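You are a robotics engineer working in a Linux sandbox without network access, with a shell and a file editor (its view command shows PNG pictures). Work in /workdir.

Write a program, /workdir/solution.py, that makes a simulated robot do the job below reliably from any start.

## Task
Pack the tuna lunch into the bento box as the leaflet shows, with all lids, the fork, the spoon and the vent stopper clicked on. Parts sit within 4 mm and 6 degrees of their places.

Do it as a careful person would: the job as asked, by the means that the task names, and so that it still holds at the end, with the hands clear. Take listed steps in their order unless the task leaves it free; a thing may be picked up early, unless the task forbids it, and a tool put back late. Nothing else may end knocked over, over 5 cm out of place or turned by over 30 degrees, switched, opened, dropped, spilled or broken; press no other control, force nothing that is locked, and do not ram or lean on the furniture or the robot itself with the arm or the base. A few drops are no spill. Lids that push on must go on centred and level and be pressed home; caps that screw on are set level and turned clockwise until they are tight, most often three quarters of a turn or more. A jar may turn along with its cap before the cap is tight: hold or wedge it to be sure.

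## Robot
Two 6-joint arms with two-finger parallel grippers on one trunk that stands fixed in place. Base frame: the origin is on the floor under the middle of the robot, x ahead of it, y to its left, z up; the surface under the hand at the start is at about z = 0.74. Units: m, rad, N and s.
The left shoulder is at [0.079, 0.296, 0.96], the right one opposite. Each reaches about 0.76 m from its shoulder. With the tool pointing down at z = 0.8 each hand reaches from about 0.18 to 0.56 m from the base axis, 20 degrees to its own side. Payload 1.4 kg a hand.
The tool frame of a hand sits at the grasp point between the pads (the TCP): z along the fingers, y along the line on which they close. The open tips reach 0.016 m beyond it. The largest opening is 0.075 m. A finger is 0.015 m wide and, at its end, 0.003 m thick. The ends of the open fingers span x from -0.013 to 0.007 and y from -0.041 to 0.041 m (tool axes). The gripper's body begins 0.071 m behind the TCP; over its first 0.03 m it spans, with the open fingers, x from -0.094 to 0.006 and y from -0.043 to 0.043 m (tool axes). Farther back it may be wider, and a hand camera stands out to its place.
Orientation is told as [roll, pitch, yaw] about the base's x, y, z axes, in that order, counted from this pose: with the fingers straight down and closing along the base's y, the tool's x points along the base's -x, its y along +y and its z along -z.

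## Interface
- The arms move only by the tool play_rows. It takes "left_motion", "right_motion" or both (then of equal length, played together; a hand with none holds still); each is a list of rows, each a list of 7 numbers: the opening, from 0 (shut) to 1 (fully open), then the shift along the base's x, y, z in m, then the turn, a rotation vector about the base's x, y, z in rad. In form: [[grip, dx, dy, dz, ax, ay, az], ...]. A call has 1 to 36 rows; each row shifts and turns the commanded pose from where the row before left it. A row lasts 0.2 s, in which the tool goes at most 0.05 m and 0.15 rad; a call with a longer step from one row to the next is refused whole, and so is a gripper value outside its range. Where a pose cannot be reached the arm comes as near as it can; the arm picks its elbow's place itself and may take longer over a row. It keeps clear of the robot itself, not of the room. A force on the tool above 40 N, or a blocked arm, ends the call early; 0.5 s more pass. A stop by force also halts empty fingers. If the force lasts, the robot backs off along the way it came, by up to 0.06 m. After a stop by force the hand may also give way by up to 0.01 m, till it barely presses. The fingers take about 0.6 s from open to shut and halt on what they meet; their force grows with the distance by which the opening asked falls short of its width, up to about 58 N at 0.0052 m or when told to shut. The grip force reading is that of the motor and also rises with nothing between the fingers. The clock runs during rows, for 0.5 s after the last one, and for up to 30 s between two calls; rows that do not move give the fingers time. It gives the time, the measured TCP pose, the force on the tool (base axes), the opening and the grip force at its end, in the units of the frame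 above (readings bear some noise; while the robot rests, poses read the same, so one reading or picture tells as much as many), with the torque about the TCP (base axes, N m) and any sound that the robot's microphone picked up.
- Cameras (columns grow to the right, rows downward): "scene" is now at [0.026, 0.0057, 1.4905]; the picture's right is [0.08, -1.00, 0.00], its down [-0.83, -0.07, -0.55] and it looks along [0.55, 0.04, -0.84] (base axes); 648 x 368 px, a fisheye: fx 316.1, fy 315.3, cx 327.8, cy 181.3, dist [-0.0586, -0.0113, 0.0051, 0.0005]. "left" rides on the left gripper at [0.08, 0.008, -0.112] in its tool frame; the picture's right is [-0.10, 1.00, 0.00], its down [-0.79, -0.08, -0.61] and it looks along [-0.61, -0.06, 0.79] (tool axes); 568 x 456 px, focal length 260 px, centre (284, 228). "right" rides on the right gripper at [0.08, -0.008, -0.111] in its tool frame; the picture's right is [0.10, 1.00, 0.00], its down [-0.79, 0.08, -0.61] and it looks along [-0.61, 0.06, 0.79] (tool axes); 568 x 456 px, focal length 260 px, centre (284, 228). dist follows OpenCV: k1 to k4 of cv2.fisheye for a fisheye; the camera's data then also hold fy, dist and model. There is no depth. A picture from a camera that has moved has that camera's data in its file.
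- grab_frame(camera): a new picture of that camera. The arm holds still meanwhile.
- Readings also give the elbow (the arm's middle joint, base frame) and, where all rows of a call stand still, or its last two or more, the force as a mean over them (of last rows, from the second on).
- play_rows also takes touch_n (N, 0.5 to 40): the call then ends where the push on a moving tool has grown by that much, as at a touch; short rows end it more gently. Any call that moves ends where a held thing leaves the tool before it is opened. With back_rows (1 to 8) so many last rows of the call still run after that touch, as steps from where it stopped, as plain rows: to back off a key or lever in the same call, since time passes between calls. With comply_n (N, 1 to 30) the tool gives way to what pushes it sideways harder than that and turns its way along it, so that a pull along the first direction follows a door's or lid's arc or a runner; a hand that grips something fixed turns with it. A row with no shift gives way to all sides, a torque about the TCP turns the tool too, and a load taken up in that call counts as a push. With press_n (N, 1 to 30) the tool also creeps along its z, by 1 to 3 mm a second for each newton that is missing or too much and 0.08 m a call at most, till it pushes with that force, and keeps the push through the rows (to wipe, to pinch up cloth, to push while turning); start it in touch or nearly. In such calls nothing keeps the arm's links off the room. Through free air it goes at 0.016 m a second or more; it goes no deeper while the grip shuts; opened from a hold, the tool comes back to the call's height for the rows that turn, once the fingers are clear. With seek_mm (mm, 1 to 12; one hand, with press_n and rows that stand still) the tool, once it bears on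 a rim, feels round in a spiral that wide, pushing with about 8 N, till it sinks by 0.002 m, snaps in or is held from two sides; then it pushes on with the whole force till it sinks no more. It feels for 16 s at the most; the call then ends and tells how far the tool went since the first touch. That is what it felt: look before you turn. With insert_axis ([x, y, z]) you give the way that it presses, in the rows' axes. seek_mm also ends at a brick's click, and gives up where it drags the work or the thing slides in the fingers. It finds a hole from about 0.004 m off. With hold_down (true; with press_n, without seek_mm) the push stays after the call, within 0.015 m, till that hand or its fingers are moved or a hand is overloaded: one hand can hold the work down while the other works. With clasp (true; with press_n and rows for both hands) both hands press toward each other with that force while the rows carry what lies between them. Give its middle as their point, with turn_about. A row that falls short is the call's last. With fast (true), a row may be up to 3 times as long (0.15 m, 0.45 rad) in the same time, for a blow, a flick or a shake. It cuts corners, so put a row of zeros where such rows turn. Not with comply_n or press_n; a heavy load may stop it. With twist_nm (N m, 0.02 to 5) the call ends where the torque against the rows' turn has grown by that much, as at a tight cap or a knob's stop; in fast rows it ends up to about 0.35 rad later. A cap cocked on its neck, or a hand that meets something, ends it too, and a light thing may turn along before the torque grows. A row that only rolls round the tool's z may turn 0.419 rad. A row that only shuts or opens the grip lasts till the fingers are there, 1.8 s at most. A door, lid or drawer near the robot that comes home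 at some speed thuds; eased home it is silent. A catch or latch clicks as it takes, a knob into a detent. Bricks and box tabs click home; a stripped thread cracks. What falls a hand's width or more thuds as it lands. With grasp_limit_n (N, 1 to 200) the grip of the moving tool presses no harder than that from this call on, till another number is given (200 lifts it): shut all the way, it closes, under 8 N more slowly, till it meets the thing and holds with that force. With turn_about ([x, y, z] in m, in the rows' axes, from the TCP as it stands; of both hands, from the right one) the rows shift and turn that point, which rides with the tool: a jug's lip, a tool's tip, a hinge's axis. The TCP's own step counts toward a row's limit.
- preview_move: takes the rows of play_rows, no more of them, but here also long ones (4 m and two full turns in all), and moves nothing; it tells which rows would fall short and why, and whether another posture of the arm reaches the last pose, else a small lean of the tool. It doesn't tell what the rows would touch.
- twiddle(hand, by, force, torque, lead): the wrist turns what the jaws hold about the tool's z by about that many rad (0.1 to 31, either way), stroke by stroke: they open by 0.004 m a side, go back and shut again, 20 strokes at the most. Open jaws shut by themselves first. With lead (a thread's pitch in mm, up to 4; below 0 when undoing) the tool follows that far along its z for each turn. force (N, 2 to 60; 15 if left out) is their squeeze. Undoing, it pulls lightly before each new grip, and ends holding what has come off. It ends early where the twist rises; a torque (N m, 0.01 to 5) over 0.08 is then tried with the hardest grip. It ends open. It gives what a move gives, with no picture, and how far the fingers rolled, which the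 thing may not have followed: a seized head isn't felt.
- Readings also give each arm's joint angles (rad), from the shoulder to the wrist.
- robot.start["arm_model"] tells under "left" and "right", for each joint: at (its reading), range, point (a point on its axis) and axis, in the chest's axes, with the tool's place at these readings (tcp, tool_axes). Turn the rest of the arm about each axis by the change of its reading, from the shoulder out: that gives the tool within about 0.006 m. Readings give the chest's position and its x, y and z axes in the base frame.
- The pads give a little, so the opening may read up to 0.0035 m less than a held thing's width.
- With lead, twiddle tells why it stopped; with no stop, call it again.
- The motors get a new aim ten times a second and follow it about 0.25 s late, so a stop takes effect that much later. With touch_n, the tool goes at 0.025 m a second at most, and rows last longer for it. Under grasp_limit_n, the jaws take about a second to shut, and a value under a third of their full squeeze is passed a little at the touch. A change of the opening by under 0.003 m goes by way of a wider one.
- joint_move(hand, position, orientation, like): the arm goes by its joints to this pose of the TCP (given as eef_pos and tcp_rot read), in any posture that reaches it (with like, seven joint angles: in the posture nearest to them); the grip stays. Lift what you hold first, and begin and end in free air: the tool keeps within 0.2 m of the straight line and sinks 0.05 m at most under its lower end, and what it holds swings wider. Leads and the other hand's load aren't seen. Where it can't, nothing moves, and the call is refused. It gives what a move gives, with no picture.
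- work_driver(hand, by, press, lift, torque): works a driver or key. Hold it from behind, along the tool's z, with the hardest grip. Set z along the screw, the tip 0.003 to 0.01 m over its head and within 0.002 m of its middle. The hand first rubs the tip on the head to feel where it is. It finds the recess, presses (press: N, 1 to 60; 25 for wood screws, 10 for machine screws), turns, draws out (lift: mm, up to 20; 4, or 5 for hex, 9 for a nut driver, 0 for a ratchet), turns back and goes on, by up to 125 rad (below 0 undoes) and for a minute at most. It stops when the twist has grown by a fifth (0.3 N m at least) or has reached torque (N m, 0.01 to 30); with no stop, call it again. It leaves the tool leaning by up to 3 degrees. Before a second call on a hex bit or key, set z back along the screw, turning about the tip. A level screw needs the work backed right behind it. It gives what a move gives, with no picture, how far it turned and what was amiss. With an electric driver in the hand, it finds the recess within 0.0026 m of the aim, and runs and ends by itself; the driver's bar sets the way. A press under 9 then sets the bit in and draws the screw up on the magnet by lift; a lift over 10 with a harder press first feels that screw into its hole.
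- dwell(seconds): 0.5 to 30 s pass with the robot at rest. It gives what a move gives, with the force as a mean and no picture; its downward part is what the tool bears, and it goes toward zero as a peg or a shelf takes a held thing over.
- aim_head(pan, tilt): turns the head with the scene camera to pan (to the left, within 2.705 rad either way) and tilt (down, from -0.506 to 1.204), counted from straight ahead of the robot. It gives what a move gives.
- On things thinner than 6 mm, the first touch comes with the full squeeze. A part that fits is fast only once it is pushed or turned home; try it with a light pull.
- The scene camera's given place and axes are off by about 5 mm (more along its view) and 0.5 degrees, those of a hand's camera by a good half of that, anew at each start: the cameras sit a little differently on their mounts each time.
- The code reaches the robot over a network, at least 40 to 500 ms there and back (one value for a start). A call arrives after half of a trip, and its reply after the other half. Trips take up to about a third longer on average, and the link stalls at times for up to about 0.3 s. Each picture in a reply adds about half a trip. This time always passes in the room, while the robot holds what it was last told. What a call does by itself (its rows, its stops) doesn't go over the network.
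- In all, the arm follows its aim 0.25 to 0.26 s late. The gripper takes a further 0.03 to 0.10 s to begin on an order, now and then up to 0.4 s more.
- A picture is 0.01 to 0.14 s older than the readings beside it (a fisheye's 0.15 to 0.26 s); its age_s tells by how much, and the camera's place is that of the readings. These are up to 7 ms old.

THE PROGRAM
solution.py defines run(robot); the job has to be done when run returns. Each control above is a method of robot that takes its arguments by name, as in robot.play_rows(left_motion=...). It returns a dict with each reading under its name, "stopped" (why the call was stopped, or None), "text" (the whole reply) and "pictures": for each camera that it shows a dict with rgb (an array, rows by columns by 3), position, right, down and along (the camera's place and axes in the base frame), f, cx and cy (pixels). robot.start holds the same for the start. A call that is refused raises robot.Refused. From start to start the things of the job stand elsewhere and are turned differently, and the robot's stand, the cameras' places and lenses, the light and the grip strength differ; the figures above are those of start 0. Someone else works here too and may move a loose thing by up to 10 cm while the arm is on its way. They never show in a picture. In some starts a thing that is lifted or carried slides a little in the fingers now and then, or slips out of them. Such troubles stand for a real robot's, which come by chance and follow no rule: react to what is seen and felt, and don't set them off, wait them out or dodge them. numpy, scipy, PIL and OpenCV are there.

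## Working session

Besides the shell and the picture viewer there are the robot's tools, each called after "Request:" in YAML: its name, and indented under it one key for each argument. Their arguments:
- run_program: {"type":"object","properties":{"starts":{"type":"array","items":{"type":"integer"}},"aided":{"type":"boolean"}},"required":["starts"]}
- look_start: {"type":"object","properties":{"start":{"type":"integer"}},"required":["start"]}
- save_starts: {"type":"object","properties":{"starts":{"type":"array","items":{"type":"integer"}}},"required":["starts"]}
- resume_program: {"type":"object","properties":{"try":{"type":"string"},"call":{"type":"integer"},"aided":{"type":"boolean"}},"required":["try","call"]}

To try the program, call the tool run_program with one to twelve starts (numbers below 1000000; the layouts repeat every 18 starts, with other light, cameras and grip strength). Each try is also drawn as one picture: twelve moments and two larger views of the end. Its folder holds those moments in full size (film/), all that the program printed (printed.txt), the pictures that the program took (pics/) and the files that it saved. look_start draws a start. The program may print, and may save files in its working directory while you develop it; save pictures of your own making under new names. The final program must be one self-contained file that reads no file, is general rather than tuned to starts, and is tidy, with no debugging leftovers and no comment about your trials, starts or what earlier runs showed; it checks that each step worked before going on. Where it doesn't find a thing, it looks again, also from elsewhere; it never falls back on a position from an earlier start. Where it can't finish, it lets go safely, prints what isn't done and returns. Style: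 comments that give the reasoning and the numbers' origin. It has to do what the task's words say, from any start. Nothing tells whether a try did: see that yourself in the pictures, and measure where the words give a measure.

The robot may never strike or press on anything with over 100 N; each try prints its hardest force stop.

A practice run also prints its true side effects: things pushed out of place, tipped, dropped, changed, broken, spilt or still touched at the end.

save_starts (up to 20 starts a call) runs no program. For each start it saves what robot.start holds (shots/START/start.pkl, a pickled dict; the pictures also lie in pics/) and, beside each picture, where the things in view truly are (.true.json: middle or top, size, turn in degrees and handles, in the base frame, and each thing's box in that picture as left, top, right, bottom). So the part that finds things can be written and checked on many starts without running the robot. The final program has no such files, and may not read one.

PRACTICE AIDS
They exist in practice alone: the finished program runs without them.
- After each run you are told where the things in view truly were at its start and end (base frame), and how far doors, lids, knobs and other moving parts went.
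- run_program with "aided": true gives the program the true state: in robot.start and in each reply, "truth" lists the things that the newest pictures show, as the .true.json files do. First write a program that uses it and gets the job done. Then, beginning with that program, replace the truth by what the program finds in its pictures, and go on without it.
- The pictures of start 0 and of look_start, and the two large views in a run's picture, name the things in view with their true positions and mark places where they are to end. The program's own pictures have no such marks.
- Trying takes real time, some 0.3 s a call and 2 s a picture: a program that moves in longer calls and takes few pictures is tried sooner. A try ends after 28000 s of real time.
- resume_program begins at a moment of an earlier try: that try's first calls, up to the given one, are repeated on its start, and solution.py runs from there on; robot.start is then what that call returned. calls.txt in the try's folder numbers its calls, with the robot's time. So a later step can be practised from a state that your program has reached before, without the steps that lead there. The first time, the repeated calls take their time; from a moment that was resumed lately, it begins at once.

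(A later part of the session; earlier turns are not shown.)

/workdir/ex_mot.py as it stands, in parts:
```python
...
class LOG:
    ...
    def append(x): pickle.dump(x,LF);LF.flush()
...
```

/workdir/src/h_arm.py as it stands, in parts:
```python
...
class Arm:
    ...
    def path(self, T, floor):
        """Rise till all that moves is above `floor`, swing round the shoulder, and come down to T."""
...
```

Request:
run_program:
  starts: [100,101,102,103,104,105,106,107,108,109]
  aided: false

```text
start 100: the program ran to its end; ended at 1197 s after 585 calls; force stops 0; side effects: none; picture: runs/022_start100/film.png
truly, at the start (base frame, m): bento box middle [0.344, 0.044, 0.771], turned -76.0 degrees; long divider middle [0.365, 0.297, 0.776], turned 5.0 degrees; short divider middle [0.493, 0.452, 0.776], turned -85.0 degrees; ice pack middle [0.513, -0.102, 0.756], turned 83.0 degrees; tuna salad tub middle [0.501, -0.242, 0.766], turned 84.0 degrees; cracker pack middle [0.311, -0.43, 0.767], turned 5.0 degrees; mayonnaise pot middle [0.267, -0.235, 0.77], turned 47.0 degrees; celery pot middle [0.23, -0.449, 0.76], turned 176.0 degrees; onion pot middle [0.576, -0.269, 0.76], turned -111.0 degrees; salad tub lid middle [0.437, -0.415, 0.754], turned 115.0 degrees; mayonnaise pot lid middle [0.22, -0.322, 0.755], turned -108.0 degrees; celery pot lid middle [0.23, -0.16, 0.755], turned 114.0 degrees; onion pot lid middle [0.297, -0.34, 0.755], turned -63.0 degrees; bento lid middle [0.318, 0.48, 0.767], turned 124.0 degrees; lunch fork middle [0.293, 0.241, 0.762], turned 5.0 degrees; lunch spoon middle [0.443, 0.254, 0.762], turned 5.0 degrees
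truly, at the end (base frame, m): bento box middle [0.34, 0.042, 0.771], turned -76.0 degrees; bento lid middle [0.34, 0.042, 0.812], turned -76.0 degrees; lunch fork middle [0.287, 0.029, 0.814], turned -76.0 degrees; lunch spoon middle [0.393, 0.056, 0.814], turned -76.0 degrees; vent stopper middle [0.364, -0.055, 0.809], turned -150.0 degrees; food board middle [0.355, -0.26, 0.745], turned -90.0 degrees; checked napkin middle [0.311, -0.632, 0.755], its own corners [[0.336, -0.599, 0.741], [0.372, -0.725, 0.741], [0.337, -0.589, 0.749], [0.252, -0.537, 0.741]], 31% lying open; lid board middle [0.359, 0.365, 0.751], turned -85.0 degrees
celery pot: its seat can't be seen
The lunch is packed.

start 101: the program ran to its end; ended at 1710 s after 889 calls; force stops 0; side effects: none; picture: runs/022_start101/film.png
truly, at the start (base frame, m): bento box middle [0.413, 0.187, 0.771], turned 5.0 degrees; long divider middle [0.393, 0.39, 0.776], turned -3.0 degrees; short divider middle [0.541, 0.527, 0.776], turned -93.0 degrees; ice pack middle [0.543, -0.007, 0.757], turned -107.0 degrees; tuna salad tub middle [0.445, -0.09, 0.766], turned -90.0 degrees; cracker pack middle [0.638, -0.184, 0.762], turned 113.0 degrees; mayonnaise pot middle [0.516, -0.13, 0.77], turned -112.0 degrees; celery pot middle [0.367, -0.187, 0.77], turned 47.0 degrees; onion pot middle [0.243, -0.14, 0.77], turned 78.0 degrees; salad tub lid middle [0.439, -0.277, 0.755], turned 92.0 degrees; mayonnaise pot lid middle [0.244, -0.255, 0.755], turned 57.0 degrees; celery pot lid middle [0.354, -0.37, 0.745], turned 160.0 degrees; onion pot lid middle [0.243, -0.006, 0.751], turned -89.0 degrees; bento lid middle [0.348, 0.566, 0.767], turned 66.0 degrees; lunch fork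 middle [0.315, 0.345, 0.762], turned -3.0 degrees; lunch spoon middle [0.465, 0.337, 0.762], turned -3.0 degrees
truly, at the end (base frame, m): bento box middle [0.423, 0.191, 0.771], turned 6.0 degrees; bento lid middle [0.423, 0.191, 0.812], turned 6.0 degrees; lunch fork middle [0.428, 0.136, 0.814], turned 6.0 degrees; lunch spoon middle [0.417, 0.245, 0.814], turned 6.0 degrees; vent stopper middle [0.523, 0.2, 0.809], turned 45.0 degrees; checked napkin middle [0.361, -0.532, 0.755], its own corners [[0.386, -0.499, 0.741], [0.422, -0.625, 0.741], [0.387, -0.489, 0.749], [0.302, -0.437, 0.741]], 31% lying open; lid board middle [0.397, 0.459, 0.751], turned -93.0 degrees; food board middle [0.405, -0.16, 0.745], turned -90.0 degrees
ice pack: the fingers met something
stopper: it won't go in
stopper: it has slid in the fingers
stopper: it has slid in the fingers
The lunch is packed.

start 102: the program ran to its end; ended at 946 s after 508 calls; force stops 0; side effects: none; picture: runs/022_start102/film.png
truly, at the start (base frame, m): bento box middle [0.332, 0.22, 0.771], turned 89.0 degrees; long divider middle [0.415, 0.481, 0.776], turned 0.0 degrees; short divider middle [0.555, 0.626, 0.776], turned -90.0 degrees; ice pack middle [0.434, -0.076, 0.758], turned -117.0 degrees; tuna salad tub middle [0.507, 0.188, 0.756], turned 137.0 degrees; cracker pack middle [0.245, -0.282, 0.767], turned -166.0 degrees; mayonnaise pot middle [0.287, 0.053, 0.765], turned -84.0 degrees; celery pot middle [0.59, 0.014, 0.766], turned -90.0 degrees; onion pot middle [0.601, -0.068, 0.76], turned 91.0 degrees; salad tub lid middle [0.551, -0.255, 0.752], turned -97.0 degrees; mayonnaise pot lid middle [0.264, -0.125, 0.755], turned 47.0 degrees;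 celery pot lid middle [0.377, -0.307, 0.745], turned -179.0 degrees; onion pot lid middle [0.34, -0.113, 0.755], turned 23.0 degrees; bento lid middle [0.382, 0.645, 0.767], turned 162.0 degrees; lunch fork middle [0.34, 0.432, 0.762], turned 0.0 degrees; lunch spoon middle [0.49, 0.432, 0.762], turned 0.0 degrees
truly, at the end (base frame, m): bento box middle [0.331, 0.221, 0.771], turned 90.0 degrees; bento lid middle [0.331, 0.221, 0.813], turned 90.0 degrees; lunch fork middle [0.386, 0.22, 0.815], turned 90.0 degrees; lunch spoon middle [0.276, 0.221, 0.815], turned 90.0 degrees; vent stopper middle [0.331, 0.321, 0.81], turned 94.0 degrees; checked napkin middle [0.361, -0.482, 0.755], its own corners [[0.386, -0.448, 0.741], [0.422, -0.575, 0.741], [0.387, -0.439, 0.749], [0.302, -0.387, 0.741]], 31% lying open; lid board middle [0.415, 0.55, 0.751], turned -90.0 degrees; food board middle [0.405, -0.11, 0.745], turned -90.0 degrees
The lunch is packed.

start 103: the program ran to its end; ended at 1498 s after 720 calls; force stops 0; side effects: none; picture: runs/022_start103/film.png
truly, at the start (base frame, m): bento box middle [0.376, 0.007, 0.771], turned -90.0 degrees; long divider middle [0.34, 0.236, 0.776], turned 0.0 degrees; short divider middle [0.48, 0.381, 0.776], turned -90.0 degrees; ice pack middle [0.499, -0.283, 0.758], turned -127.0 degrees; tuna salad tub middle [0.395, -0.24, 0.766], turned -90.0 degrees; cracker pack middle [0.547, -0.431, 0.768], turned -169.0 degrees; mayonnaise pot middle [0.511, -0.14, 0.76], turned 114.0 degrees; celery pot middle [0.313, -0.22, 0.77], turned -46.0 degrees; onion pot middle [0.225, -0.307, 0.77], turned 72.0 degrees; salad tub lid middle [0.278, -0.5, 0.75], turned 91.0 degrees; mayonnaise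 pot lid middle [0.196, -0.417, 0.755], turned -57.0 degrees; celery pot lid middle [0.229, -0.089, 0.745], turned -170.0 degrees; onion pot lid middle [0.392, -0.348, 0.755], turned -166.0 degrees; bento lid middle [0.309, 0.355, 0.767], turned 0.0 degrees; lunch fork middle [0.265, 0.187, 0.762], turned 0.0 degrees; lunch spoon middle [0.415, 0.188, 0.762], turned 0.0 degrees
truly, at the end (base frame, m): bento box middle [0.378, 0.007, 0.771], turned -90.0 degrees; bento lid middle [0.378, 0.007, 0.812], turned -90.0 degrees; lunch fork middle [0.323, 0.007, 0.814], turned -90.0 degrees; lunch spoon middle [0.434, 0.007, 0.814], turned -89.0 degrees; vent stopper middle [0.379, -0.093, 0.809], turned -166.0 degrees; food board middle [0.355, -0.31, 0.745], turned -90.0 degrees; checked napkin middle [0.311, -0.682, 0.755], its own corners [[0.336, -0.649, 0.741], [0.372, -0.775, 0.741], [0.337, -0.639, 0.749], [0.252, -0.587, 0.741]], 31% lying open; lid board middle [0.34, 0.306, 0.751], turned -90.0 degrees
stopper: it can't be seen in its place
The lunch is packed.

start 104: the program ran to its end; ended at 1069 s after 621 calls; force stops 0; side effects: none; picture: runs/022_start104/film.png
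truly, at the start (base frame, m): bento box middle [0.368, 0.141, 0.771], turned -176.0 degrees; long divider middle [0.346, 0.424, 0.776], turned 0.0 degrees; short divider middle [0.488, 0.567, 0.776], turned -90.0 degrees; ice pack middle [0.497, -0.041, 0.758], turned 18.0 degrees; tuna salad tub middle [0.27, -0.146, 0.766], turned 170.0 degrees; cracker pack middle [0.586, -0.204, 0.762], turned 163.0 degrees; mayonnaise pot middle [0.225, -0.324, 0.765], turned 63.0 degrees; celery pot middle [0.342, -0.271, 0.77], turned -10.0 degrees; onion pot middle [0.372, -0.09, 0.77], turned 66.0 degrees; salad tub lid middle [0.466, -0.325, 0.752], turned 80.0 degrees; mayonnaise pot lid middle [0.287, -0.001, 0.751], turned 7.0 degrees; celery pot lid middle [0.508, -0.148, 0.755], turned 92.0 degrees; onion pot lid middle [0.375, -0.376, 0.745], turned 53.0 degrees; bento lid middle [0.326, 0.609, 0.767], turned 79.0 degrees; lunch fork middle [0.27, 0.375, 0.762], turned 0.0 degrees; lunch spoon middle [0.421, 0.374, 0.762], turned 0.0 degrees
truly, at the end (base frame, m): bento box middle [0.369, 0.139, 0.771], turned -177.0 degrees; bento lid middle [0.369, 0.139, 0.812], turned -177.0 degrees; lunch fork middle [0.367, 0.194, 0.814], turned -177.0 degrees; lunch spoon middle [0.373, 0.084, 0.814], turned -177.0 degrees; vent stopper middle [0.27, 0.133, 0.809], turned 47.0 degrees; checked napkin middle [0.311, -0.532, 0.755], its own corners [[0.336, -0.499, 0.741], [0.372, -0.625, 0.741], [0.337, -0.489, 0.749], [0.252, -0.437, 0.741]], 31% lying open; lid board middle [0.347, 0.493, 0.751], turned -90.0 degrees; food board middle [0.355, -0.16, 0.745], turned -90.0 degrees
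The lunch is packed.

start 105: the program ran to its end; ended at 1300 s after 620 calls; force stops 0; side effects: none; picture: runs/022_start105/film.png
truly, at the start (base frame, m): bento box middle [0.382, 0.042, 0.771], turned 90.0 degrees; long divider middle [0.353, 0.287, 0.776], turned 2.0 degrees; short divider middle [0.489, 0.435, 0.776], turned -88.0 degrees; ice pack middle [0.522, -0.272, 0.758], turned -169.0 degrees; tuna salad tub middle [0.355, -0.171, 0.766], turned 102.0 degrees; cracker pack middle [0.302, -0.428, 0.768], turned -161.0 degrees; mayonnaise pot middle [0.573, -0.353, 0.76], turned 40.0 degrees; celery pot middle [0.31, -0.274, 0.77], turned 109.0 degrees; onion pot middle [0.221, -0.032, 0.76], turned -56.0 degrees; salad tub lid middle [0.395, -0.33, 0.755], turned -90.0 degrees; mayonnaise pot lid middle [0.196, -0.392, 0.754], turned 14.0 degrees; celery pot lid middle [0.418, -0.475, 0.745], turned 154.0 degrees; onion pot lid middle [0.198, -0.271, 0.755], turned 141.0 degrees; bento lid middle [0.319, 0.405, 0.767], turned 2.0 degrees; lunch fork middle [0.279, 0.235, 0.762], turned 2.0 degrees; lunch spoon middle [0.429, 0.24, 0.762], turned 2.0 degrees
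truly, at the end (base frame, m): bento box middle [0.384, 0.043, 0.771], turned 89.0 degrees; bento lid middle [0.383, 0.043, 0.813], turned 89.0 degrees; lunch fork middle [0.438, 0.041, 0.815], turned 89.0 degrees; lunch spoon middle [0.328, 0.043, 0.815], turned 89.0 degrees; vent stopper middle [0.385, 0.143, 0.81], turned -146.0 degrees; food board middle [0.355, -0.26, 0.745], turned -90.0 degrees; checked napkin middle [0.311, -0.632, 0.755], its own corners [[0.336, -0.599, 0.741], [0.372, -0.725, 0.741], [0.337, -0.589, 0.749], [0.252, -0.537, 0.741]], 31% lying open; lid board middle [0.351, 0.356, 0.751], turned -88.0 degrees
celery pot: its seat can't be seen
mayonnaise pot lid: the arm didn't get there: a pose was out of reach
mayonnaise pot lid: it has slid in the fingers
The lunch is packed.

start 106: the program ran to its end; ended at 1234 s after 624 calls; force stops 0; side effects: none; picture: runs/022_start106/film.png
truly, at the start (base frame, m): bento box middle [0.371, 0.226, 0.771], turned -92.0 degrees; long divider middle [0.36, 0.469, 0.776], turned 4.0 degrees; short divider middle [0.49, 0.623, 0.776], turned -86.0 degrees; ice pack middle [0.573, -0.116, 0.748], turned -71.0 degrees; tuna salad tub middle [0.477, -0.019, 0.766], turned -84.0 degrees; cracker pack middle [0.247, -0.01, 0.772], turned 0.0 degrees; mayonnaise pot middle [0.365, -0.009, 0.77], turned -21.0 degrees; celery pot middle [0.209, -0.21, 0.77], turned -5.0 degrees; onion pot middle [0.497, -0.211, 0.77], turned 13.0 degrees; salad tub lid middle [0.406, -0.267, 0.753], turned 72.0 degrees; mayonnaise pot lid middle [0.219, -0.31, 0.745], turned -82.0 degrees; celery pot lid middle [0.41, -0.134, 0.755], turned 67.0 degrees; onion pot lid middle [0.218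, 0.109, 0.745], turned -67.0 degrees; bento lid middle [0.311, 0.657, 0.767], turned -119.0 degrees; lunch fork middle [0.289, 0.415, 0.762], turned 4.0 degrees; lunch spoon middle [0.438, 0.426, 0.762], turned 4.0 degrees
truly, at the end (base frame, m): bento box middle [0.369, 0.226, 0.771], turned -92.0 degrees; bento lid middle [0.369, 0.226, 0.813], turned -92.0 degrees; lunch fork middle [0.314, 0.228, 0.815], turned -92.0 degrees; lunch spoon middle [0.424, 0.224, 0.815], turned -92.0 degrees; vent stopper middle [0.365, 0.126, 0.81], turned 106.0 degrees; checked napkin middle [0.311, -0.482, 0.755], its own corners [[0.336, -0.449, 0.741], [0.372, -0.575, 0.741], [0.337, -0.439, 0.749], [0.252, -0.387, 0.741]], 31% lying open; lid board middle [0.355, 0.538, 0.751], turned -86.0 degrees; food board middle [0.355, -0.11, 0.745], turned -90.0 degrees
tub lid: it has slid in the fingers
The lunch is packed.

start 107: the program ran to its end; ended at 1132 s after 553 calls; force stops 0; side effects: none; picture: runs/022_start107/film.png
truly, at the start (base frame, m): bento box middle [0.425, 0.15, 0.771], turned -90.0 degrees; long divider middle [0.403, 0.39, 0.776], turned -2.0 degrees; short divider middle [0.549, 0.528, 0.776], turned -92.0 degrees; ice pack middle [0.566, 0.086, 0.748], turned 99.0 degrees; tuna salad tub middle [0.445, -0.09, 0.766], turned -90.0 degrees; cracker pack middle [0.458, -0.336, 0.762], turned 173.0 degrees; mayonnaise pot middle [0.406, -0.239, 0.77], turned -121.0 degrees; celery pot middle [0.286, -0.237, 0.77], turned 118.0 degrees; onion pot middle [0.557, -0.277, 0.77], turned -129.0 degrees; salad tub lid middle [0.348, -0.34, 0.745], turned -178.0 degrees; mayonnaise pot lid middle [0.534, -0.201, 0.755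], turned -19.0 degrees; celery pot lid middle [0.273, -0.112, 0.755], turned 25.0 degrees; onion pot lid middle [0.248, -0.016, 0.752], turned -113.0 degrees; bento lid middle [0.397, 0.576, 0.767], turned -66.0 degrees; lunch fork middle [0.325, 0.345, 0.762], turned -2.0 degrees; lunch spoon middle [0.475, 0.338, 0.762], turned -2.0 degrees
truly, at the end (base frame, m): bento box middle [0.426, 0.149, 0.771], turned -90.0 degrees; bento lid middle [0.425, 0.15, 0.813], turned -90.0 degrees; lunch fork middle [0.37, 0.151, 0.815], turned -91.0 degrees; lunch spoon middle [0.48, 0.15, 0.815], turned -91.0 degrees; vent stopper middle [0.425, 0.05, 0.81], turned -114.0 degrees; checked napkin middle [0.361, -0.532, 0.755], its own corners [[0.386, -0.499, 0.741], [0.422, -0.625, 0.741], [0.387, -0.489, 0.749], [0.302, -0.437, 0.741]], 31% lying open; lid board middle [0.405, 0.459, 0.751], turned -92.0 degrees; food board middle [0.405, -0.16, 0.745], turned -90.0 degrees
tub lid: the fingers met something
celery pot lid: it has gone from its place
onion pot lid: it has slid in the fingers
The lunch is packed.

start 108: the program ran to its end; ended at 1047 s after 566 calls; force stops 0; side effects: none; picture: runs/022_start108/film.png
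truly, at the start (base frame, m): bento box middle [0.296, 0.273, 0.771], turned 3.0 degrees; long divider middle [0.351, 0.466, 0.776], turned 0.0 degrees; short divider middle [0.49, 0.612, 0.776], turned -90.0 degrees; ice pack middle [0.582, -0.079, 0.748], turned 52.0 degrees; tuna salad tub middle [0.476, -0.068, 0.766], turned 95.0 degrees; cracker pack middle [0.543, -0.238, 0.768], turned -46.0 degrees; mayonnaise pot middle [0.222, -0.016, 0.77], turned -158.0 degrees; celery pot middle [0.473, 0.055, 0.765], turned 101.0 degrees; onion pot middle [0.501, 0.163, 0.76], turned 32.0 degrees; salad tub lid middle [0.392, -0.231, 0.755], turned 143.0 degrees; mayonnaise pot lid middle [0.36, -0.106, 0.755], turned -155.0 degrees; celery pot lid middle [0.255, -0.151, 0.755], turned -165.0 degrees; onion pot lid middle [0.347, 0.089, 0.745], turned -67.0 degrees; bento lid middle [0.301, 0.658, 0.767], turned -86.0 degrees; lunch fork middle [0.276, 0.417, 0.762], turned 0.0 degrees; lunch spoon middle [0.426, 0.418, 0.762], turned 0.0 degrees
truly, at the end (base frame, m): bento box middle [0.296, 0.274, 0.771], turned 3.0 degrees; bento lid middle [0.296, 0.274, 0.813], turned 4.0 degrees; lunch fork middle [0.299, 0.219, 0.815], turned 4.0 degrees; lunch spoon middle [0.292, 0.329, 0.815], turned 3.0 degrees; vent stopper middle [0.396, 0.28, 0.81], turned 96.0 degrees; checked napkin middle [0.311, -0.482, 0.755], its own corners [[0.336, -0.449, 0.741], [0.372, -0.575, 0.741], [0.337, -0.439, 0.749], [0.252, -0.387, 0.741]], 31% lying open; lid board middle [0.35, 0.535, 0.751], turned -90.0 degrees; food board middle [0.345, -0.118, 0.745], turned -86.0 degrees
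The lunch is packed.

start 109: the program ran to its end; ended at 1241 s after 635 calls; force stops 0; side effects: none; picture: runs/022_start109/film.png
truly, at the start (base frame, m): bento box middle [0.505, 0.183, 0.771], turned -98.0 degrees; long divider middle [0.469, 0.435, 0.776], turned 7.0 degrees; short divider middle [0.59, 0.596, 0.776], turned -83.0 degrees; ice pack middle [0.47, -0.208, 0.758], turned -100.0 degrees; tuna salad tub middle [0.46, -0.347, 0.761], turned 164.0 degrees; cracker pack middle [0.341, -0.333, 0.767], turned 8.0 degrees; mayonnaise pot middle [0.302, -0.114, 0.77], turned -24.0 degrees; celery pot middle [0.681, -0.115, 0.76], turned 129.0 degrees; onion pot middle [0.374, -0.231, 0.77], turned -142.0 degrees; salad tub lid middle [0.589, -0.3, 0.755], turned 116.0 degrees; mayonnaise pot lid middle [0.373, -0.131, 0.755], turned 179.0 degrees; celery pot lid middle [0.322, -0.024, 0.755], turned 70.0 degrees; onion pot lid middle [0.292, 0.054, 0.745], turned 72.0 degrees; bento lid middle [0.424, 0.549, 0.767], turned 7.0 degrees; lunch fork middle [0.4, 0.377, 0.762], turned 7.0 degrees; lunch spoon middle [0.549, 0.396, 0.762], turned 7.0 degrees
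truly, at the end (base frame, m): bento box middle [0.506, 0.183, 0.771], turned -98.0 degrees; bento lid middle [0.506, 0.183, 0.812], turned -98.0 degrees; lunch fork middle [0.452, 0.192, 0.814], turned -98.0 degrees; lunch spoon middle [0.561, 0.176, 0.814], turned -98.0 degrees; vent stopper middle [0.492, 0.084, 0.809], turned -72.0 degrees; checked napkin middle [0.411, -0.532, 0.755], its own corners [[0.436, -0.498, 0.741], [0.472, -0.625, 0.741], [0.437, -0.489, 0.749], [0.352, -0.437, 0.741]], 31% lying open; lid board middle [0.46, 0.503, 0.751], turned -83.0 degrees; food board middle [0.446, -0.162, 0.745], turned -89.0 degrees
short divider: it has gone from its place
The lunch is packed.
```

```bash
cd /workdir; ls runs | tail -15; ls runs/022_start100 runs/022_start100/film; ls runs/022_start100/pics | wc -l; wc -l solution.py; md5sum solution.py
```

```text
020_start87
020_start88
020_start90
020_start91
021_start84
022_start100
022_start101
022_start102
022_start103
022_start104
022_start105
022_start106
022_start107
022_start108
022_start109
runs/022_start100:
calls.txt
film
film.png
pics
printed.txt
solution.py

runs/022_start100/film:
00_0s.png
01_47s.png
02_101s.png
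03_147s.png
04_207s.png
05_329s.png
06_433s.png
07_642s.png
08_736s.png
09_820s.png
10_1026s.png
11_1197s.png
252
2716 solution.py
8501ec2d557568c367606266cb9c46ad  solution.py
```

View /workdir/runs/022_start100/film.png

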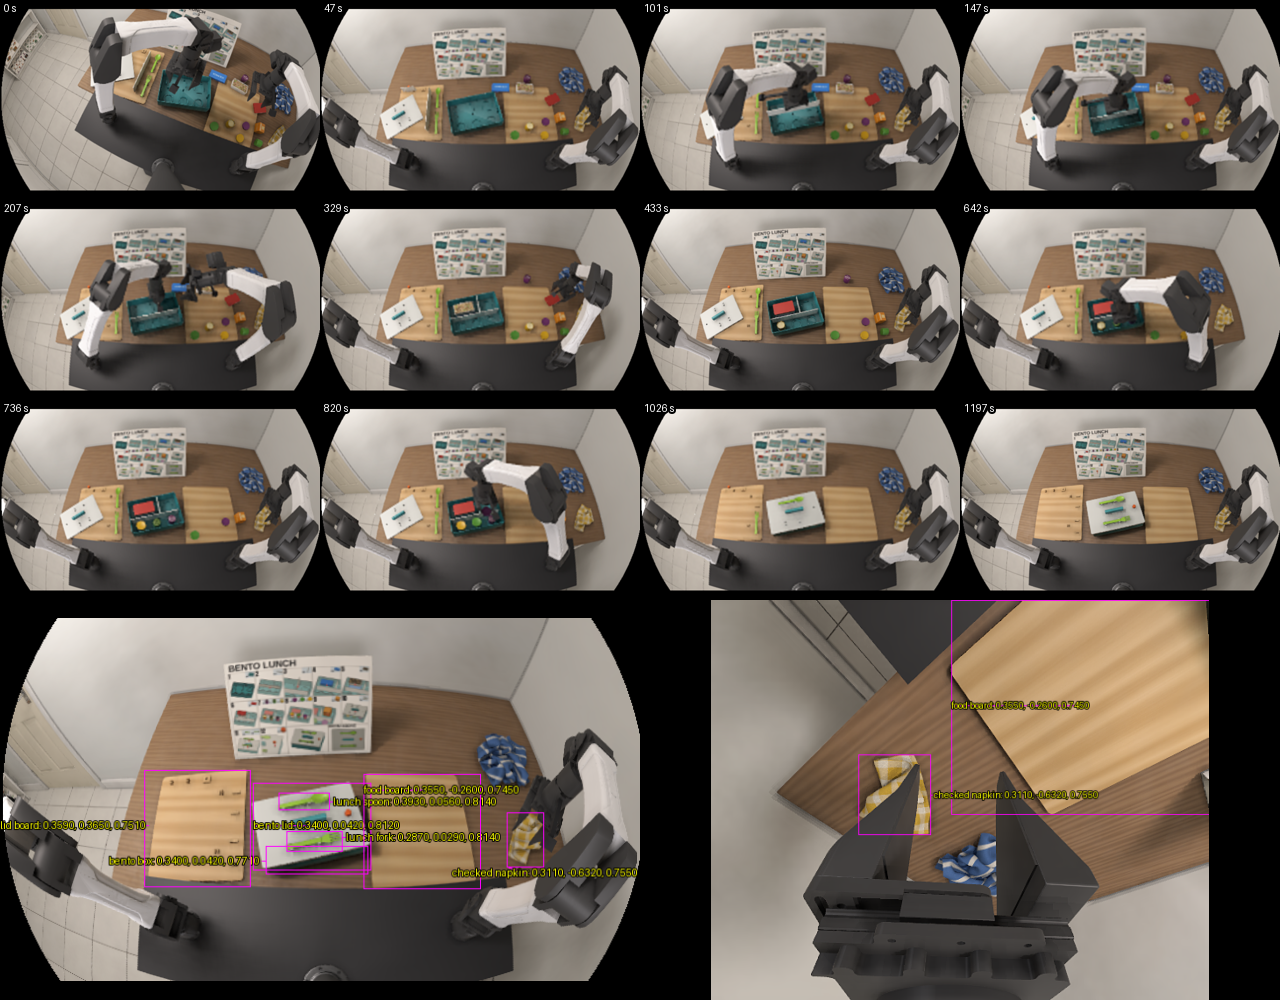

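```bash
cd /workdir; ls runs/022_start100/pics | tail -60 | tr '\n' ' '; echo; cat runs/022_start100/printed.txt; tail -5 runs/022_start100/calls.txt; for s in 100 101 102 103 104 105 106 107 108 109; do ls runs/022_start$s/film | tr '\n' ' '; echo; done
```

```text
446_right.json 446_right.png 456_right.json 456_right.png 458_right.json 458_right.png 468_right.json 468_right.png 471_left.json 471_left.png 473_left.json 473_left.png 482_left.json 482_left.png 484_left.json 484_left.png 497_left.json 497_left.png 499_left.json 499_left.png 512_left.json 512_left.png 515_left.json 515_left.png 522_left.json 522_left.png 534_left.json 534_left.png 536_left.json 536_left.png 546_left.json 546_left.png 550_left.json 550_left.png 552_left.json 552_left.png 559_left.json 559_left.png 570_left.json 570_left.png 572_left.json 572_left.png 582_left.json 582_left.png 595_left.json 595_left.png 597_left.json 597_left.png 599_left.json 599_left.png 601_left.json 601_left.png 611_left.json 611_left.png 627_left.json 627_left.png 630_right.json 630_right.png 639_right.json 639_right.png 
celery pot: its seat can't be seen
The lunch is packed.
581 1187.4 s play_rows
582 1189.0 s play_rows
583 1190.6 s play_rows
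584 1190.9 s grab_frame
585 1196.5 s play_rows
00_0s.png 01_47s.png 02_101s.png 03_147s.png 04_207s.png 05_329s.png 06_433s.png 07_642s.png 08_736s.png 09_820s.png 10_1026s.png 11_1197s.png 
00_0s.png 01_59s.png 02_113s.png 03_185s.png 04_289s.png 05_446s.png 06_614s.png 07_783s.png 08_970s.png 09_1159s.png 10_1425s.png 11_1710s.png 
00_0s.png 01_39s.png 02_83s.png 03_125s.png 04_182s.png 05_261s.png 06_329s.png 07_428s.png 08_602s.png 09_732s.png 10_864s.png 11_946s.png 
00_0s.png 01_57s.png 02_96s.png 03_157s.png 04_233s.png 05_375s.png 06_522s.png 07_758s.png 08_887s.png 09_1098s.png 10_1257s.png 11_1498s.png 
00_0s.png 01_46s.png 02_97s.png 03_124s.png 04_185s.png 05_274s.png 06_382s.png 07_515s.png 08_729s.png 09_859s.png 10_936s.png 11_1069s.png 
00_0s.png 01_54s.png 02_94s.png 03_150s.png 04_239s.png 05_371s.png 06_494s.png 07_664s.png 08_829s.png 09_1000s.png 10_1116s.png 11_1300s.png 
00_0s.png 01_36s.png 02_93s.png 03_139s.png 04_198s.png 05_311s.png 06_432s.png 07_667s.png 08_774s.png 09_908s.png 10_1065s.png 11_1234s.png 
00_0s.png 01_44s.png 02_87s.png 03_130s.png 04_192s.png 05_267s.png 06_414s.png 07_569s.png 08_709s.png 09_838s.png 10_983s.png 11_1132s.png 
00_0s.png 01_38s.png 02_91s.png 03_131s.png 04_186s.png 05_277s.png 06_371s.png 07_552s.png 08_652s.png 09_739s.png 10_917s.png 11_1047s.png 
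00_0s.png 01_38s.png 02_94s.png 03_132s.png 04_219s.png 05_294s.png 06_457s.png 07_627s.png 08_777s.png 09_910s.png 10_1119s.png 11_1241s.png 
```

```bash
cd /workdir; for s in 100 101 102 103 104 105 106 107 108 109; do echo "== $s"; ls runs/022_start$s/pics | grep png | sed 's/.png//' | sed 's/_right/R/; s/_left/L/; s/_scene/S/' | tr '\n' ' '; echo; done; cat runs/022_start100/pics/468_right.json; grep -n "def pack_crackers\|def crackers\|def close_box\|^def run\|^def [a-z_]*cracker\|^    def [a-z_]*cracker" solution.py
```

```text
== 100
000L 000R 000S 005S 008L 011L 014L 019R 021R 025R 030L 032L 035L 047R 048L 050R 051L 061R 064R 074R 075L 079L 082L 084L 096R 097L 100R 101L 107R 111R 122R 123L 127R 129R 137R 140R 154R 156R 159R 170R 172R 188R 190R 193R 200R 203R 205R 220R 222R 224R 232R 234R 247R 249R 251R 254S 256R 265R 272R 274R 282R 286L 288L 291R 293R 296S 298L 301R 303R 315R 318R 331R 333R 342R 344R 346S 348R 356R 364R 371R 373R 375R 385R 388S 390R 392R 394R 402R 404R 406R 418R 420R 428R 430R 432R 444R 446R 456R 458R 468R 471L 473L 482L 484L 497L 499L 512L 515L 522L 534L 536L 546L 550L 552L 559L 570L 572L 582L 595L 597L 599L 601L 611L 627L 630R 639R 
== 101
000L 000R 000S 005S 008L 011L 014L 019R 021R 024R 028L 031L 034L 045R 046L 048R 049L 059R 064R 072R 073L 077L 080L 082L 092R 093L 096R 097L 102R 108R 117R 118L 122R 124S 126R 138R 150R 161L 172L 174L 187L 189L 197L 199L 209L 213R 215S 217R 226R 236L 245L 248L 250L 262L 264L 277L 281R 288R 290R 301R 305L 307L 315L 317L 326L 329L 337L 339L 352L 355R 362R 365R 367R 377R 379R 381R 383R 391R 393R 395R 409R 413L 415L 424L 426L 428L 438L 440S 442R 452R 461L 468L 470L 483L 486L 488L 496L 498L 509L 511L 524L 526L 533L 543L 545L 554L 556L 558L 565L 579L 581L 584L 586L 594S 596L 604L 614L 631L 645L 664L 677L 693L 710L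 723L 735L 748L 763L 770L 778L 794L 811R 812L 829R 830L 833L 848L 865R 866L 870L 878L 880L 883R 891R 900L 902L 904L 914R 915L 936R 937L 940L 949L 
== 102
000L 000R 000S 005S 008L 010L 014L 019R 021R 024R 028L 031L 034L 043L 045L 062L 065L 067L 070L 083R 084L 087R 088L 094R 098R 106R 107L 111R 113R 121R 124R 137R 141L 148L 151L 160L 164R 166R 175R 177R 179R 192R 196L 198L 206L 208L 218L 220L 223S 225L 235L 244L 251L 253L 263L 265L 278R 279L 281R 282L 292R 293L 297R 301L 312L 314L 316L 327L 330R 332R 340R 343L 344R 346L 347R 360L 361R 365L 372L 374L 376L 388L 391R 393S 395R 403R 412L 420L 422L 431L 434L 436L 444L 446L 459L 462L 471L 482L 484L 493L 495L 502L 517L 520L 529L 531L 533L 535S 537L 545R 546L 555R 556L 
== 103
000L 000R 000S 005S 008L 011L 014L 019R 022R 025R 030L 032L 035L 047R 048L 050R 051L 058R 067R 076R 077L 082L 084L 086L 096R 097L 100R 101L 107R 114R 125R 126L 130R 132R 142R 144R 156R 158R 161R 168R 171R 182R 185R 187R 196R 198R 200R 218R 222L 233L 236R 238R 247R 249R 259R 261R 269R 271R 285R 288R 295R 297R 307R 309R 311R 313R 321R 323R 325R 335R 337R 340R 350R 352R 354R 365R 367R 374R 376R 378R 395R 406R 408R 419R 421R 437R 440L 442L 450L 452L 468L 471L 484L 486L 493L 506L 508L 518L 520L 522L 526L 528L 535L 550L 553L 555L 562L 576L 578L 588L 590L 592L 594L 601L 620L 622L 624L 626S 628R 631L 634R 636R 638R 640R 652R 666R 668R 678R 680R 683R 686L 689R 691R 693R 696L 705L 713L 715L 717L 724L 732L 734L 736L 744L 758L 779L 
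== 104
000L 000R 000S 005S 008L 010L 013L 018R 020R 023R 027L 030L 033L 046R 048R 065L 067L 082R 083L 085R 086L 093R 096R 105R 106L 110L 112L 114L 124R 125L 127R 128L 134R 141R 149R 150L 154R 156R 164R 166R 185R 187R 192L 202L 204L 217L 220R 222R 230R 232R 234R 249R 253L 265L 269R 271S 273R 280R 289L 298L 300L 314L 329L 332R 340R 342R 353R 357L 365L 367L 378L 381L 388L 390L 392L 405L 409R 417R 419R 421R 431R 434R 441R 443R 445R 463R 465R 473R 475R 486R 490L 492L 500L 507L 515L 517L 529L 531L 543L 546S 548L 556L 564L 566L 575L 588L 590S 592L 599L 609L 617L 632L 634L 636L 638L 646L 659L 661L 670L 
== 105
000L 000R 000S 005S 008L 011L 014L 019R 022R 025R 030L 032L 035L 049R 050L 052R 053L 059R 068R 069L 073R 078R 089R 090L 094L 097L 099L 111R 112L 114R 115L 121R 127R 136R 137L 141R 143R 154R 156R 166R 169R 171R 180R 182R 195R 197R 200R 209R 211R 213R 228R 230R 245R 247R 255R 257R 267R 269R 271R 279S 281R 291L 304L 307R 309R 313L 315L 317S 319R 322L 324L 336L 338L 347L 349L 357L 360R 362S 370R 381R 383R 393R 395R 398R 400R 407R 409R 418R 420R 422R 434R 436R 444R 446R 448R 458R 460S 462R 469R 478L 489L 491L 493L 503L 507R 509R 516R 518R 530R 534L 536L 538L 545L 547L 558L 561S 563L 570L 578L 587L 597L 599L 606L 618L 621L 623L 625S 627L 638R 639L 659R 660L 663L 676L 
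== 106
000L 000R 000S 006S 009L 012L 015L 020R 022R 025R 029L 032L 035L 046R 047L 049R 050L 056R 063R 074R 075L 079L 082L 084L 094R 095L 098R 099L 104R 108R 117R 118L 122R 124S 128L 137L 145L 153L 155L 168L 172R 175L 183L 185L 196L 198S 200R 202R 210R 220L 228L 230L 233L 247L 261L 263L 266L 279L 293L 310L 324L 326L 328L 330L 342L 344L 355L 357L 365L 367L 376L 380R 383L 392L 395L 404L 407R 409R 420R 422R 432R 434S 436R 443R 453L 462L 464L 466L 475L 477L 480L 488L 490L 492L 501L 503L 506S 508L 518L 522L 530L 532L 534L 547L 549L 557L 559L 568L 570L 572L 580L 582L 594L 596L 604L 616L 619L 621L 628L 640L 642L 644L 646L 655L 664L 666L 678L 
== 107
000L 000R 000S 005S 008L 011L 014L 019R 021R 024R 028L 031L 034L 045R 046L 048R 049L 058R 065R 074R 075L 079L 082L 084L 095R 096L 099R 100L 106R 111R 120R 121L 125S 128L 137L 139L 152L 156R 159L 172L 174L 186L 189R 191S 193R 198R 206R 218L 226L 228L 230L 243L 245L 257R 258L 261R 262L 273R 274L 278R 285R 287R 299R 301R 303R 305R 313R 315R 328R 330S 332R 339R 349L 356L 358L 360L 371L 373L 376S 378R 382L 384L 392L 394L 396L 408L 410L 418L 420L 422L 434L 436L 438L 440L 448L 450L 452L 454L 456L 467L 471R 478R 480R 492R 496L 498L 505L 507L 518L 520L 529L 541L 543L 545L 553L 564L 566L 568L 570L 577L 590L 592L 604L 
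== 108
000L 000R 000S 005S 008L 011L 014L 019R 021R 024R 028L 031L 034L 045R 046L 048R 049L 058R 062R 072R 073L 077L 080L 090R 091L 094R 095L 100R 105R 114R 115L 119R 122S 124R 133R 143L 153L 156L 165L 169R 171S 173R 182R 191L 200L 202L 210L 214R 216S 218R 226R 236L 244L 246L 248L 260L 262L 272L 274S 276L 278L 280L 284R 286R 289L 298L 300L 308L 310L 320L 322L 330L 332L 335L 342L 344L 354L 357L 364L 366L 368L 381L 383L 391L 393L 395L 404L 407L 415L 417L 419L 430L 433R 435S 437R 445R 455L 463L 465L 474L 476L 478L 487L 494L 501L 504L 515L 517L 519L 526L 538L 540L 550L 553L 555L 562L 573L 575L 582L 592L 594L 596L 598L 606L 619L 
== 109
000L 000R 000S 005S 008L 011L 014L 019R 022R 024R 028L 031L 034L 045R 046L 048R 049L 059R 061R 062L 072R 076R 087R 088L 092L 095L 098L 100S 102L 105L 107L 109L 112L 122R 123L 125R 126L 131R 138R 146R 147L 151R 153S 155R 164R 175L 186L 188L 202L 205R 207S 209R 217R 227L 236L 238L 248L 250S 252R 259R 270L 279L 281L 283L 298L 300L 314L 317R 321L 331L 333L 345L 348R 350S 352R 360R 369L 376L 378L 391L 394R 401R 403R 416R 420L 429L 431L 434L 448L 450L 457L 460L 462L 476L 478L 486L 488L 490L 503L 506R 515L 516R 518L 519R 532L 533R 536L 538L 549L 551L 567L 569L 586L 588L 597L 609L 611L 613L 621L 632L 646L 648L 650L 652L 660L 675L 677L 688L 
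{"position": [0.4171, -0.0938, 0.9392], "right": [-0.9402, -0.3369, -0.0494], "down": [-0.2885, 0.7113, 0.641], "along": [-0.1807, 0.6169, -0.766], "f": 260.3, "cx": 284.0, "cy": 228.0, "age_s": 0.079}2715:def run(robot):
```

```bash
cd /workdir; tail -150 solution.py
```

```text
            for k in np.flatnonzero((room > 0.05) & (q[:, 2] > 15 * DEG)):
                give = norm(difference(arm.kinematics.chain(q[k] + arm.yielding(q[k], push))[0], placed[k])[:3])
                cost = give * 250 / push + np.exp(-room[k] / 0.1) + 0.3 * abs(q[k, 5]) + 5 * max(placed[k, 2, 0] - 0.35, 0)
                options.append((cost + sum(c for h, P, c in self.shunned if h == hand and norm((P - placed[k]).ravel()) < 0.5), hand, k))
        for _, hand, k in sorted(options):
            T = shifted(tools[k], apply(belief.pose(name), top))
            corners = apply(T, closed.corners[closed.corners[:, 2] < 0.01])
            if (corners[:, 2] - self.eyes.ground.height(corners)).min() > 0.006 and all(
                    closed.clearance(P, things) > 0.003 and body_room(belief, hand, P, closed.swollen) > BODY_MARGIN
                    for P in (shifted(T, -UP * 0.003), shifted(T, shift))):
                break
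        else:
            raise Trouble("no fingertip can get on top of it")
        arm = self.arms[hand]
        self.shunned.append((hand, T, 2.0))
        self.go(arm, shifted(T, UP * 0.03), 0.04)
        self.shunned[-1] = hand, T, 0.3  # it got there; should it be needed again, another posture gets its turn
        if not self.eyes.look(hand, name) and not (belief.parent[name] and "box" in self.eyes.seen):
            self.refind_box() if belief.parent[name] else self.eyes.lose(name)
            raise Trouble("it can't be seen in its place")
        arm.set_fingers(0.0)
        T = shifted(tools[k], apply(belief.pose(name), top))
        arm.creep(T, (0.012, 0.005), within=0.001)
        arm.feel(shifted(T, -UP * 0.004))
        return arm, T

    def lift_off(self, arm):
        arm.nudge(arm.tool(), free=False, stride=0.02)
        T = arm.tool()
        arm.glide(shifted(T, UP * 0.02))
        arm.opening = 0.05
        arm.glide(shifted(T, UP * 0.04))

    def drag(self, name, shift):
        """Draw a low part along the table with the fingertips."""
        arm = self.touch_top(name, 5, shift)[0]
        arm.follow(arm.line(shifted(arm.tool(), shift), 0.004), free=False, push=5)
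        self.lift_off(arm)
        self.eyes.start(name, shifted(self.belief.pose(name), shift))
        self.eyes.sure.discard(name)

    def press(self, name):
        """Press a part home. The two large lids snap at about 20 N, the small parts at under 5 N."""
        most = 35 if name in ("lid", "tub lid") else 15
        clicks = {hand: arm.clicks for hand, arm in self.arms.items()}
        arm, T = self.touch_top(name, most)
        self.pressed.add(name)
        if arm.clicks == clicks[arm.hand]:
            self.push_home(arm, shifted(T, -UP * 0.002), range(10, most + 1, 5))
        self.lift_off(arm)
        self.verify(arm, name, arm.clicks > clicks[arm.hand])
        if name not in self.clicked and SEATS[name].base == "lid":  # the lid may have been misjudged from so near
            self.refind_box()
        if name not in self.clicked and name not in ("lid", *CUTLERY):
            self.doubt_face(name)

    def doubt_face(self, name):
        """A part that won't click may be upside down, so it is made out anew."""
        self.eyes.sure.discard(name)
        self.eyes.fallen.add(name)
        self.eyes.unclicked.add(name)

    def holder(self):
        return next((arm for arm in self.arms.values() if arm.held), None)

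    def step(self, name):
        """Do the next thing that a part needs."""
        holder = self.holder()
        if "box" not in self.eyes.sure:
            self.calibrate()
        elif not holder:
            (self.press if self.in_seat(name) and name not in self.pressed else self.fetch)(name)
        else:
            legs = self.route(name)
            if not legs:  # how it lies in the fingers may have been misjudged
                self.park(holder)
                self.belief.loosen(name, leeway(name, 0.004, 0.1, 0.03))
                self.eyes.look(holder.hand, name)
                legs = self.route(name)
            if not legs:
                raise Trouble("no way was found to go on")
            if legs[0].kind == HAND_OVER:
                self.hand_over(holder, *legs[:2])
            else:
                (self.seat if legs[0].kind == SEAT else self.put_down)(holder, legs[0])

    def note_slip(self, arm):
        name, arm.held = arm.held, None
        if self.belief.parent[name] == arm.hand:
            self.belief.attach(name, None)
            self.eyes.lose(name)
            self.eyes.fallen.add(name)
            self.dropped.add(name)

    def pack(self, name):
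        """Work on a part until it sits in its place. False if that doesn't come about."""
        self.shunned, troubles, in_this_hold = [], 0, 0
        for _ in range(50):
            holder = self.holder()
            if name in self.clicked or not SEATS[name].clicks and not holder and self.in_seat(name):
                self.belief.attach(name, SEATS[name].base)
                return True
            if troubles > 14 or max(arm.clock for arm in self.arms.values()) > self.PATIENCE:
                break
            in_this_hold *= bool(holder)
            try:
                if in_this_hold > 3 and name not in DIVIDERS:
                    self.give_up(holder)
                else:
                    self.step(name)
            except Exception as trouble:  # also a refused call or a fit that breaks down is met with a new try
                print(f"{name}: {trouble}")
                troubles, in_this_hold = troubles + 1, in_this_hold + 1
                if isinstance(trouble, Slipped):
                    self.note_slip(trouble.arm)
        return False

    def give_up(self, arm):
        """Set down what a hand holds: on a free spot, or else gently on whatever is below it."""
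        name, legs = arm.held, Route(self.belief, self.eyes.ground, arm.held).down()
        if legs:
            self.put_down(arm, legs[0])
        else:
            if arm.parked:
                self.go(arm, hand_pose((0.38, np.sign(arm.kinematics.foot[1]) * 0.3, 0.95)))
            for _ in range(25):
                if arm.feel(shifted(arm.tool(), -UP * 0.01)) > 0.004:
                    break
            self.let_go(arm, arm.gap + 0.01)
        self.eyes.sure.discard(name)
        self.eyes.fallen.add(name)

    def run(self):
        for name in SEATS:
            if name not in self.done:
                if not self.pack(name):
                    break  # the later steps build on this one
                self.done.append(name)
        for arm in sorted(self.arms.values(), key=lambda arm: not arm.held):
            for action in [self.give_up] * bool(arm.held) + [self.park]:
                try:
                    action(arm)
                except Exception as trouble:
                    print(f"{arm.hand} arm: {trouble}")
        left = [name for name in SEATS if name not in self.done]
        print("Not done: " + ", ".join(left) if left else "The lunch is packed.")


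def run(robot):
    Job(robot).run()
```

```bash
cd /workdir; cat > inside.py <<'EOF'
import sys, glob, os, cv2, numpy as np
run, starts, out = sys.argv[1], sys.argv[2].split(','), sys.argv[3]
tiles=[]
for s in starts:
    fs=sorted(glob.glob(f'runs/{run}_start{s}/pics/*.png'), key=lambda f:int(os.path.basename(f).split('_')[0]))
    sc=[]
    for f in fs:
        if 'scene' in f: continue
        im=cv2.imread(f); h=cv2.cvtColor(im,cv2.COLOR_BGR2HSV)
        teal=((h[...,0]>75)&(h[...,0]<105)&(h[...,1]>90)&(h[...,2]>25)).sum()
        red=(((h[...,0]<5)|(h[...,0]>175))&(h[...,1]>130)&(h[...,2]>70)).sum()
        sc.append((f,teal,red))
    good=[x for x in sc if x[1]>9000 and x[2]>900]
    for f,t,r in good[-3:]:
        im=cv2.imread(f)
        im=np.clip(255*(im/255.)**0.8,0,255).astype(np.uint8)
        cv2.putText(im,f'{s} {os.path.basename(f)}',(5,20),cv2.FONT_HERSHEY_SIMPLEX,0.7,(0,255,255),2)
        tiles.append(im)
rows=[np.hstack(tiles[i:i+3]) for i in range(0,len(tiles),3)]
cv2.imwrite(out,np.vstack(rows))
EOF
python inside.py 022 100,101,102 /tmp/in_a.png; python inside.py 022 103,104,105 /tmp/in_b.png; python inside.py 022 106,107,108,109 /tmp/in_c.png
```

```text
(no output)
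```

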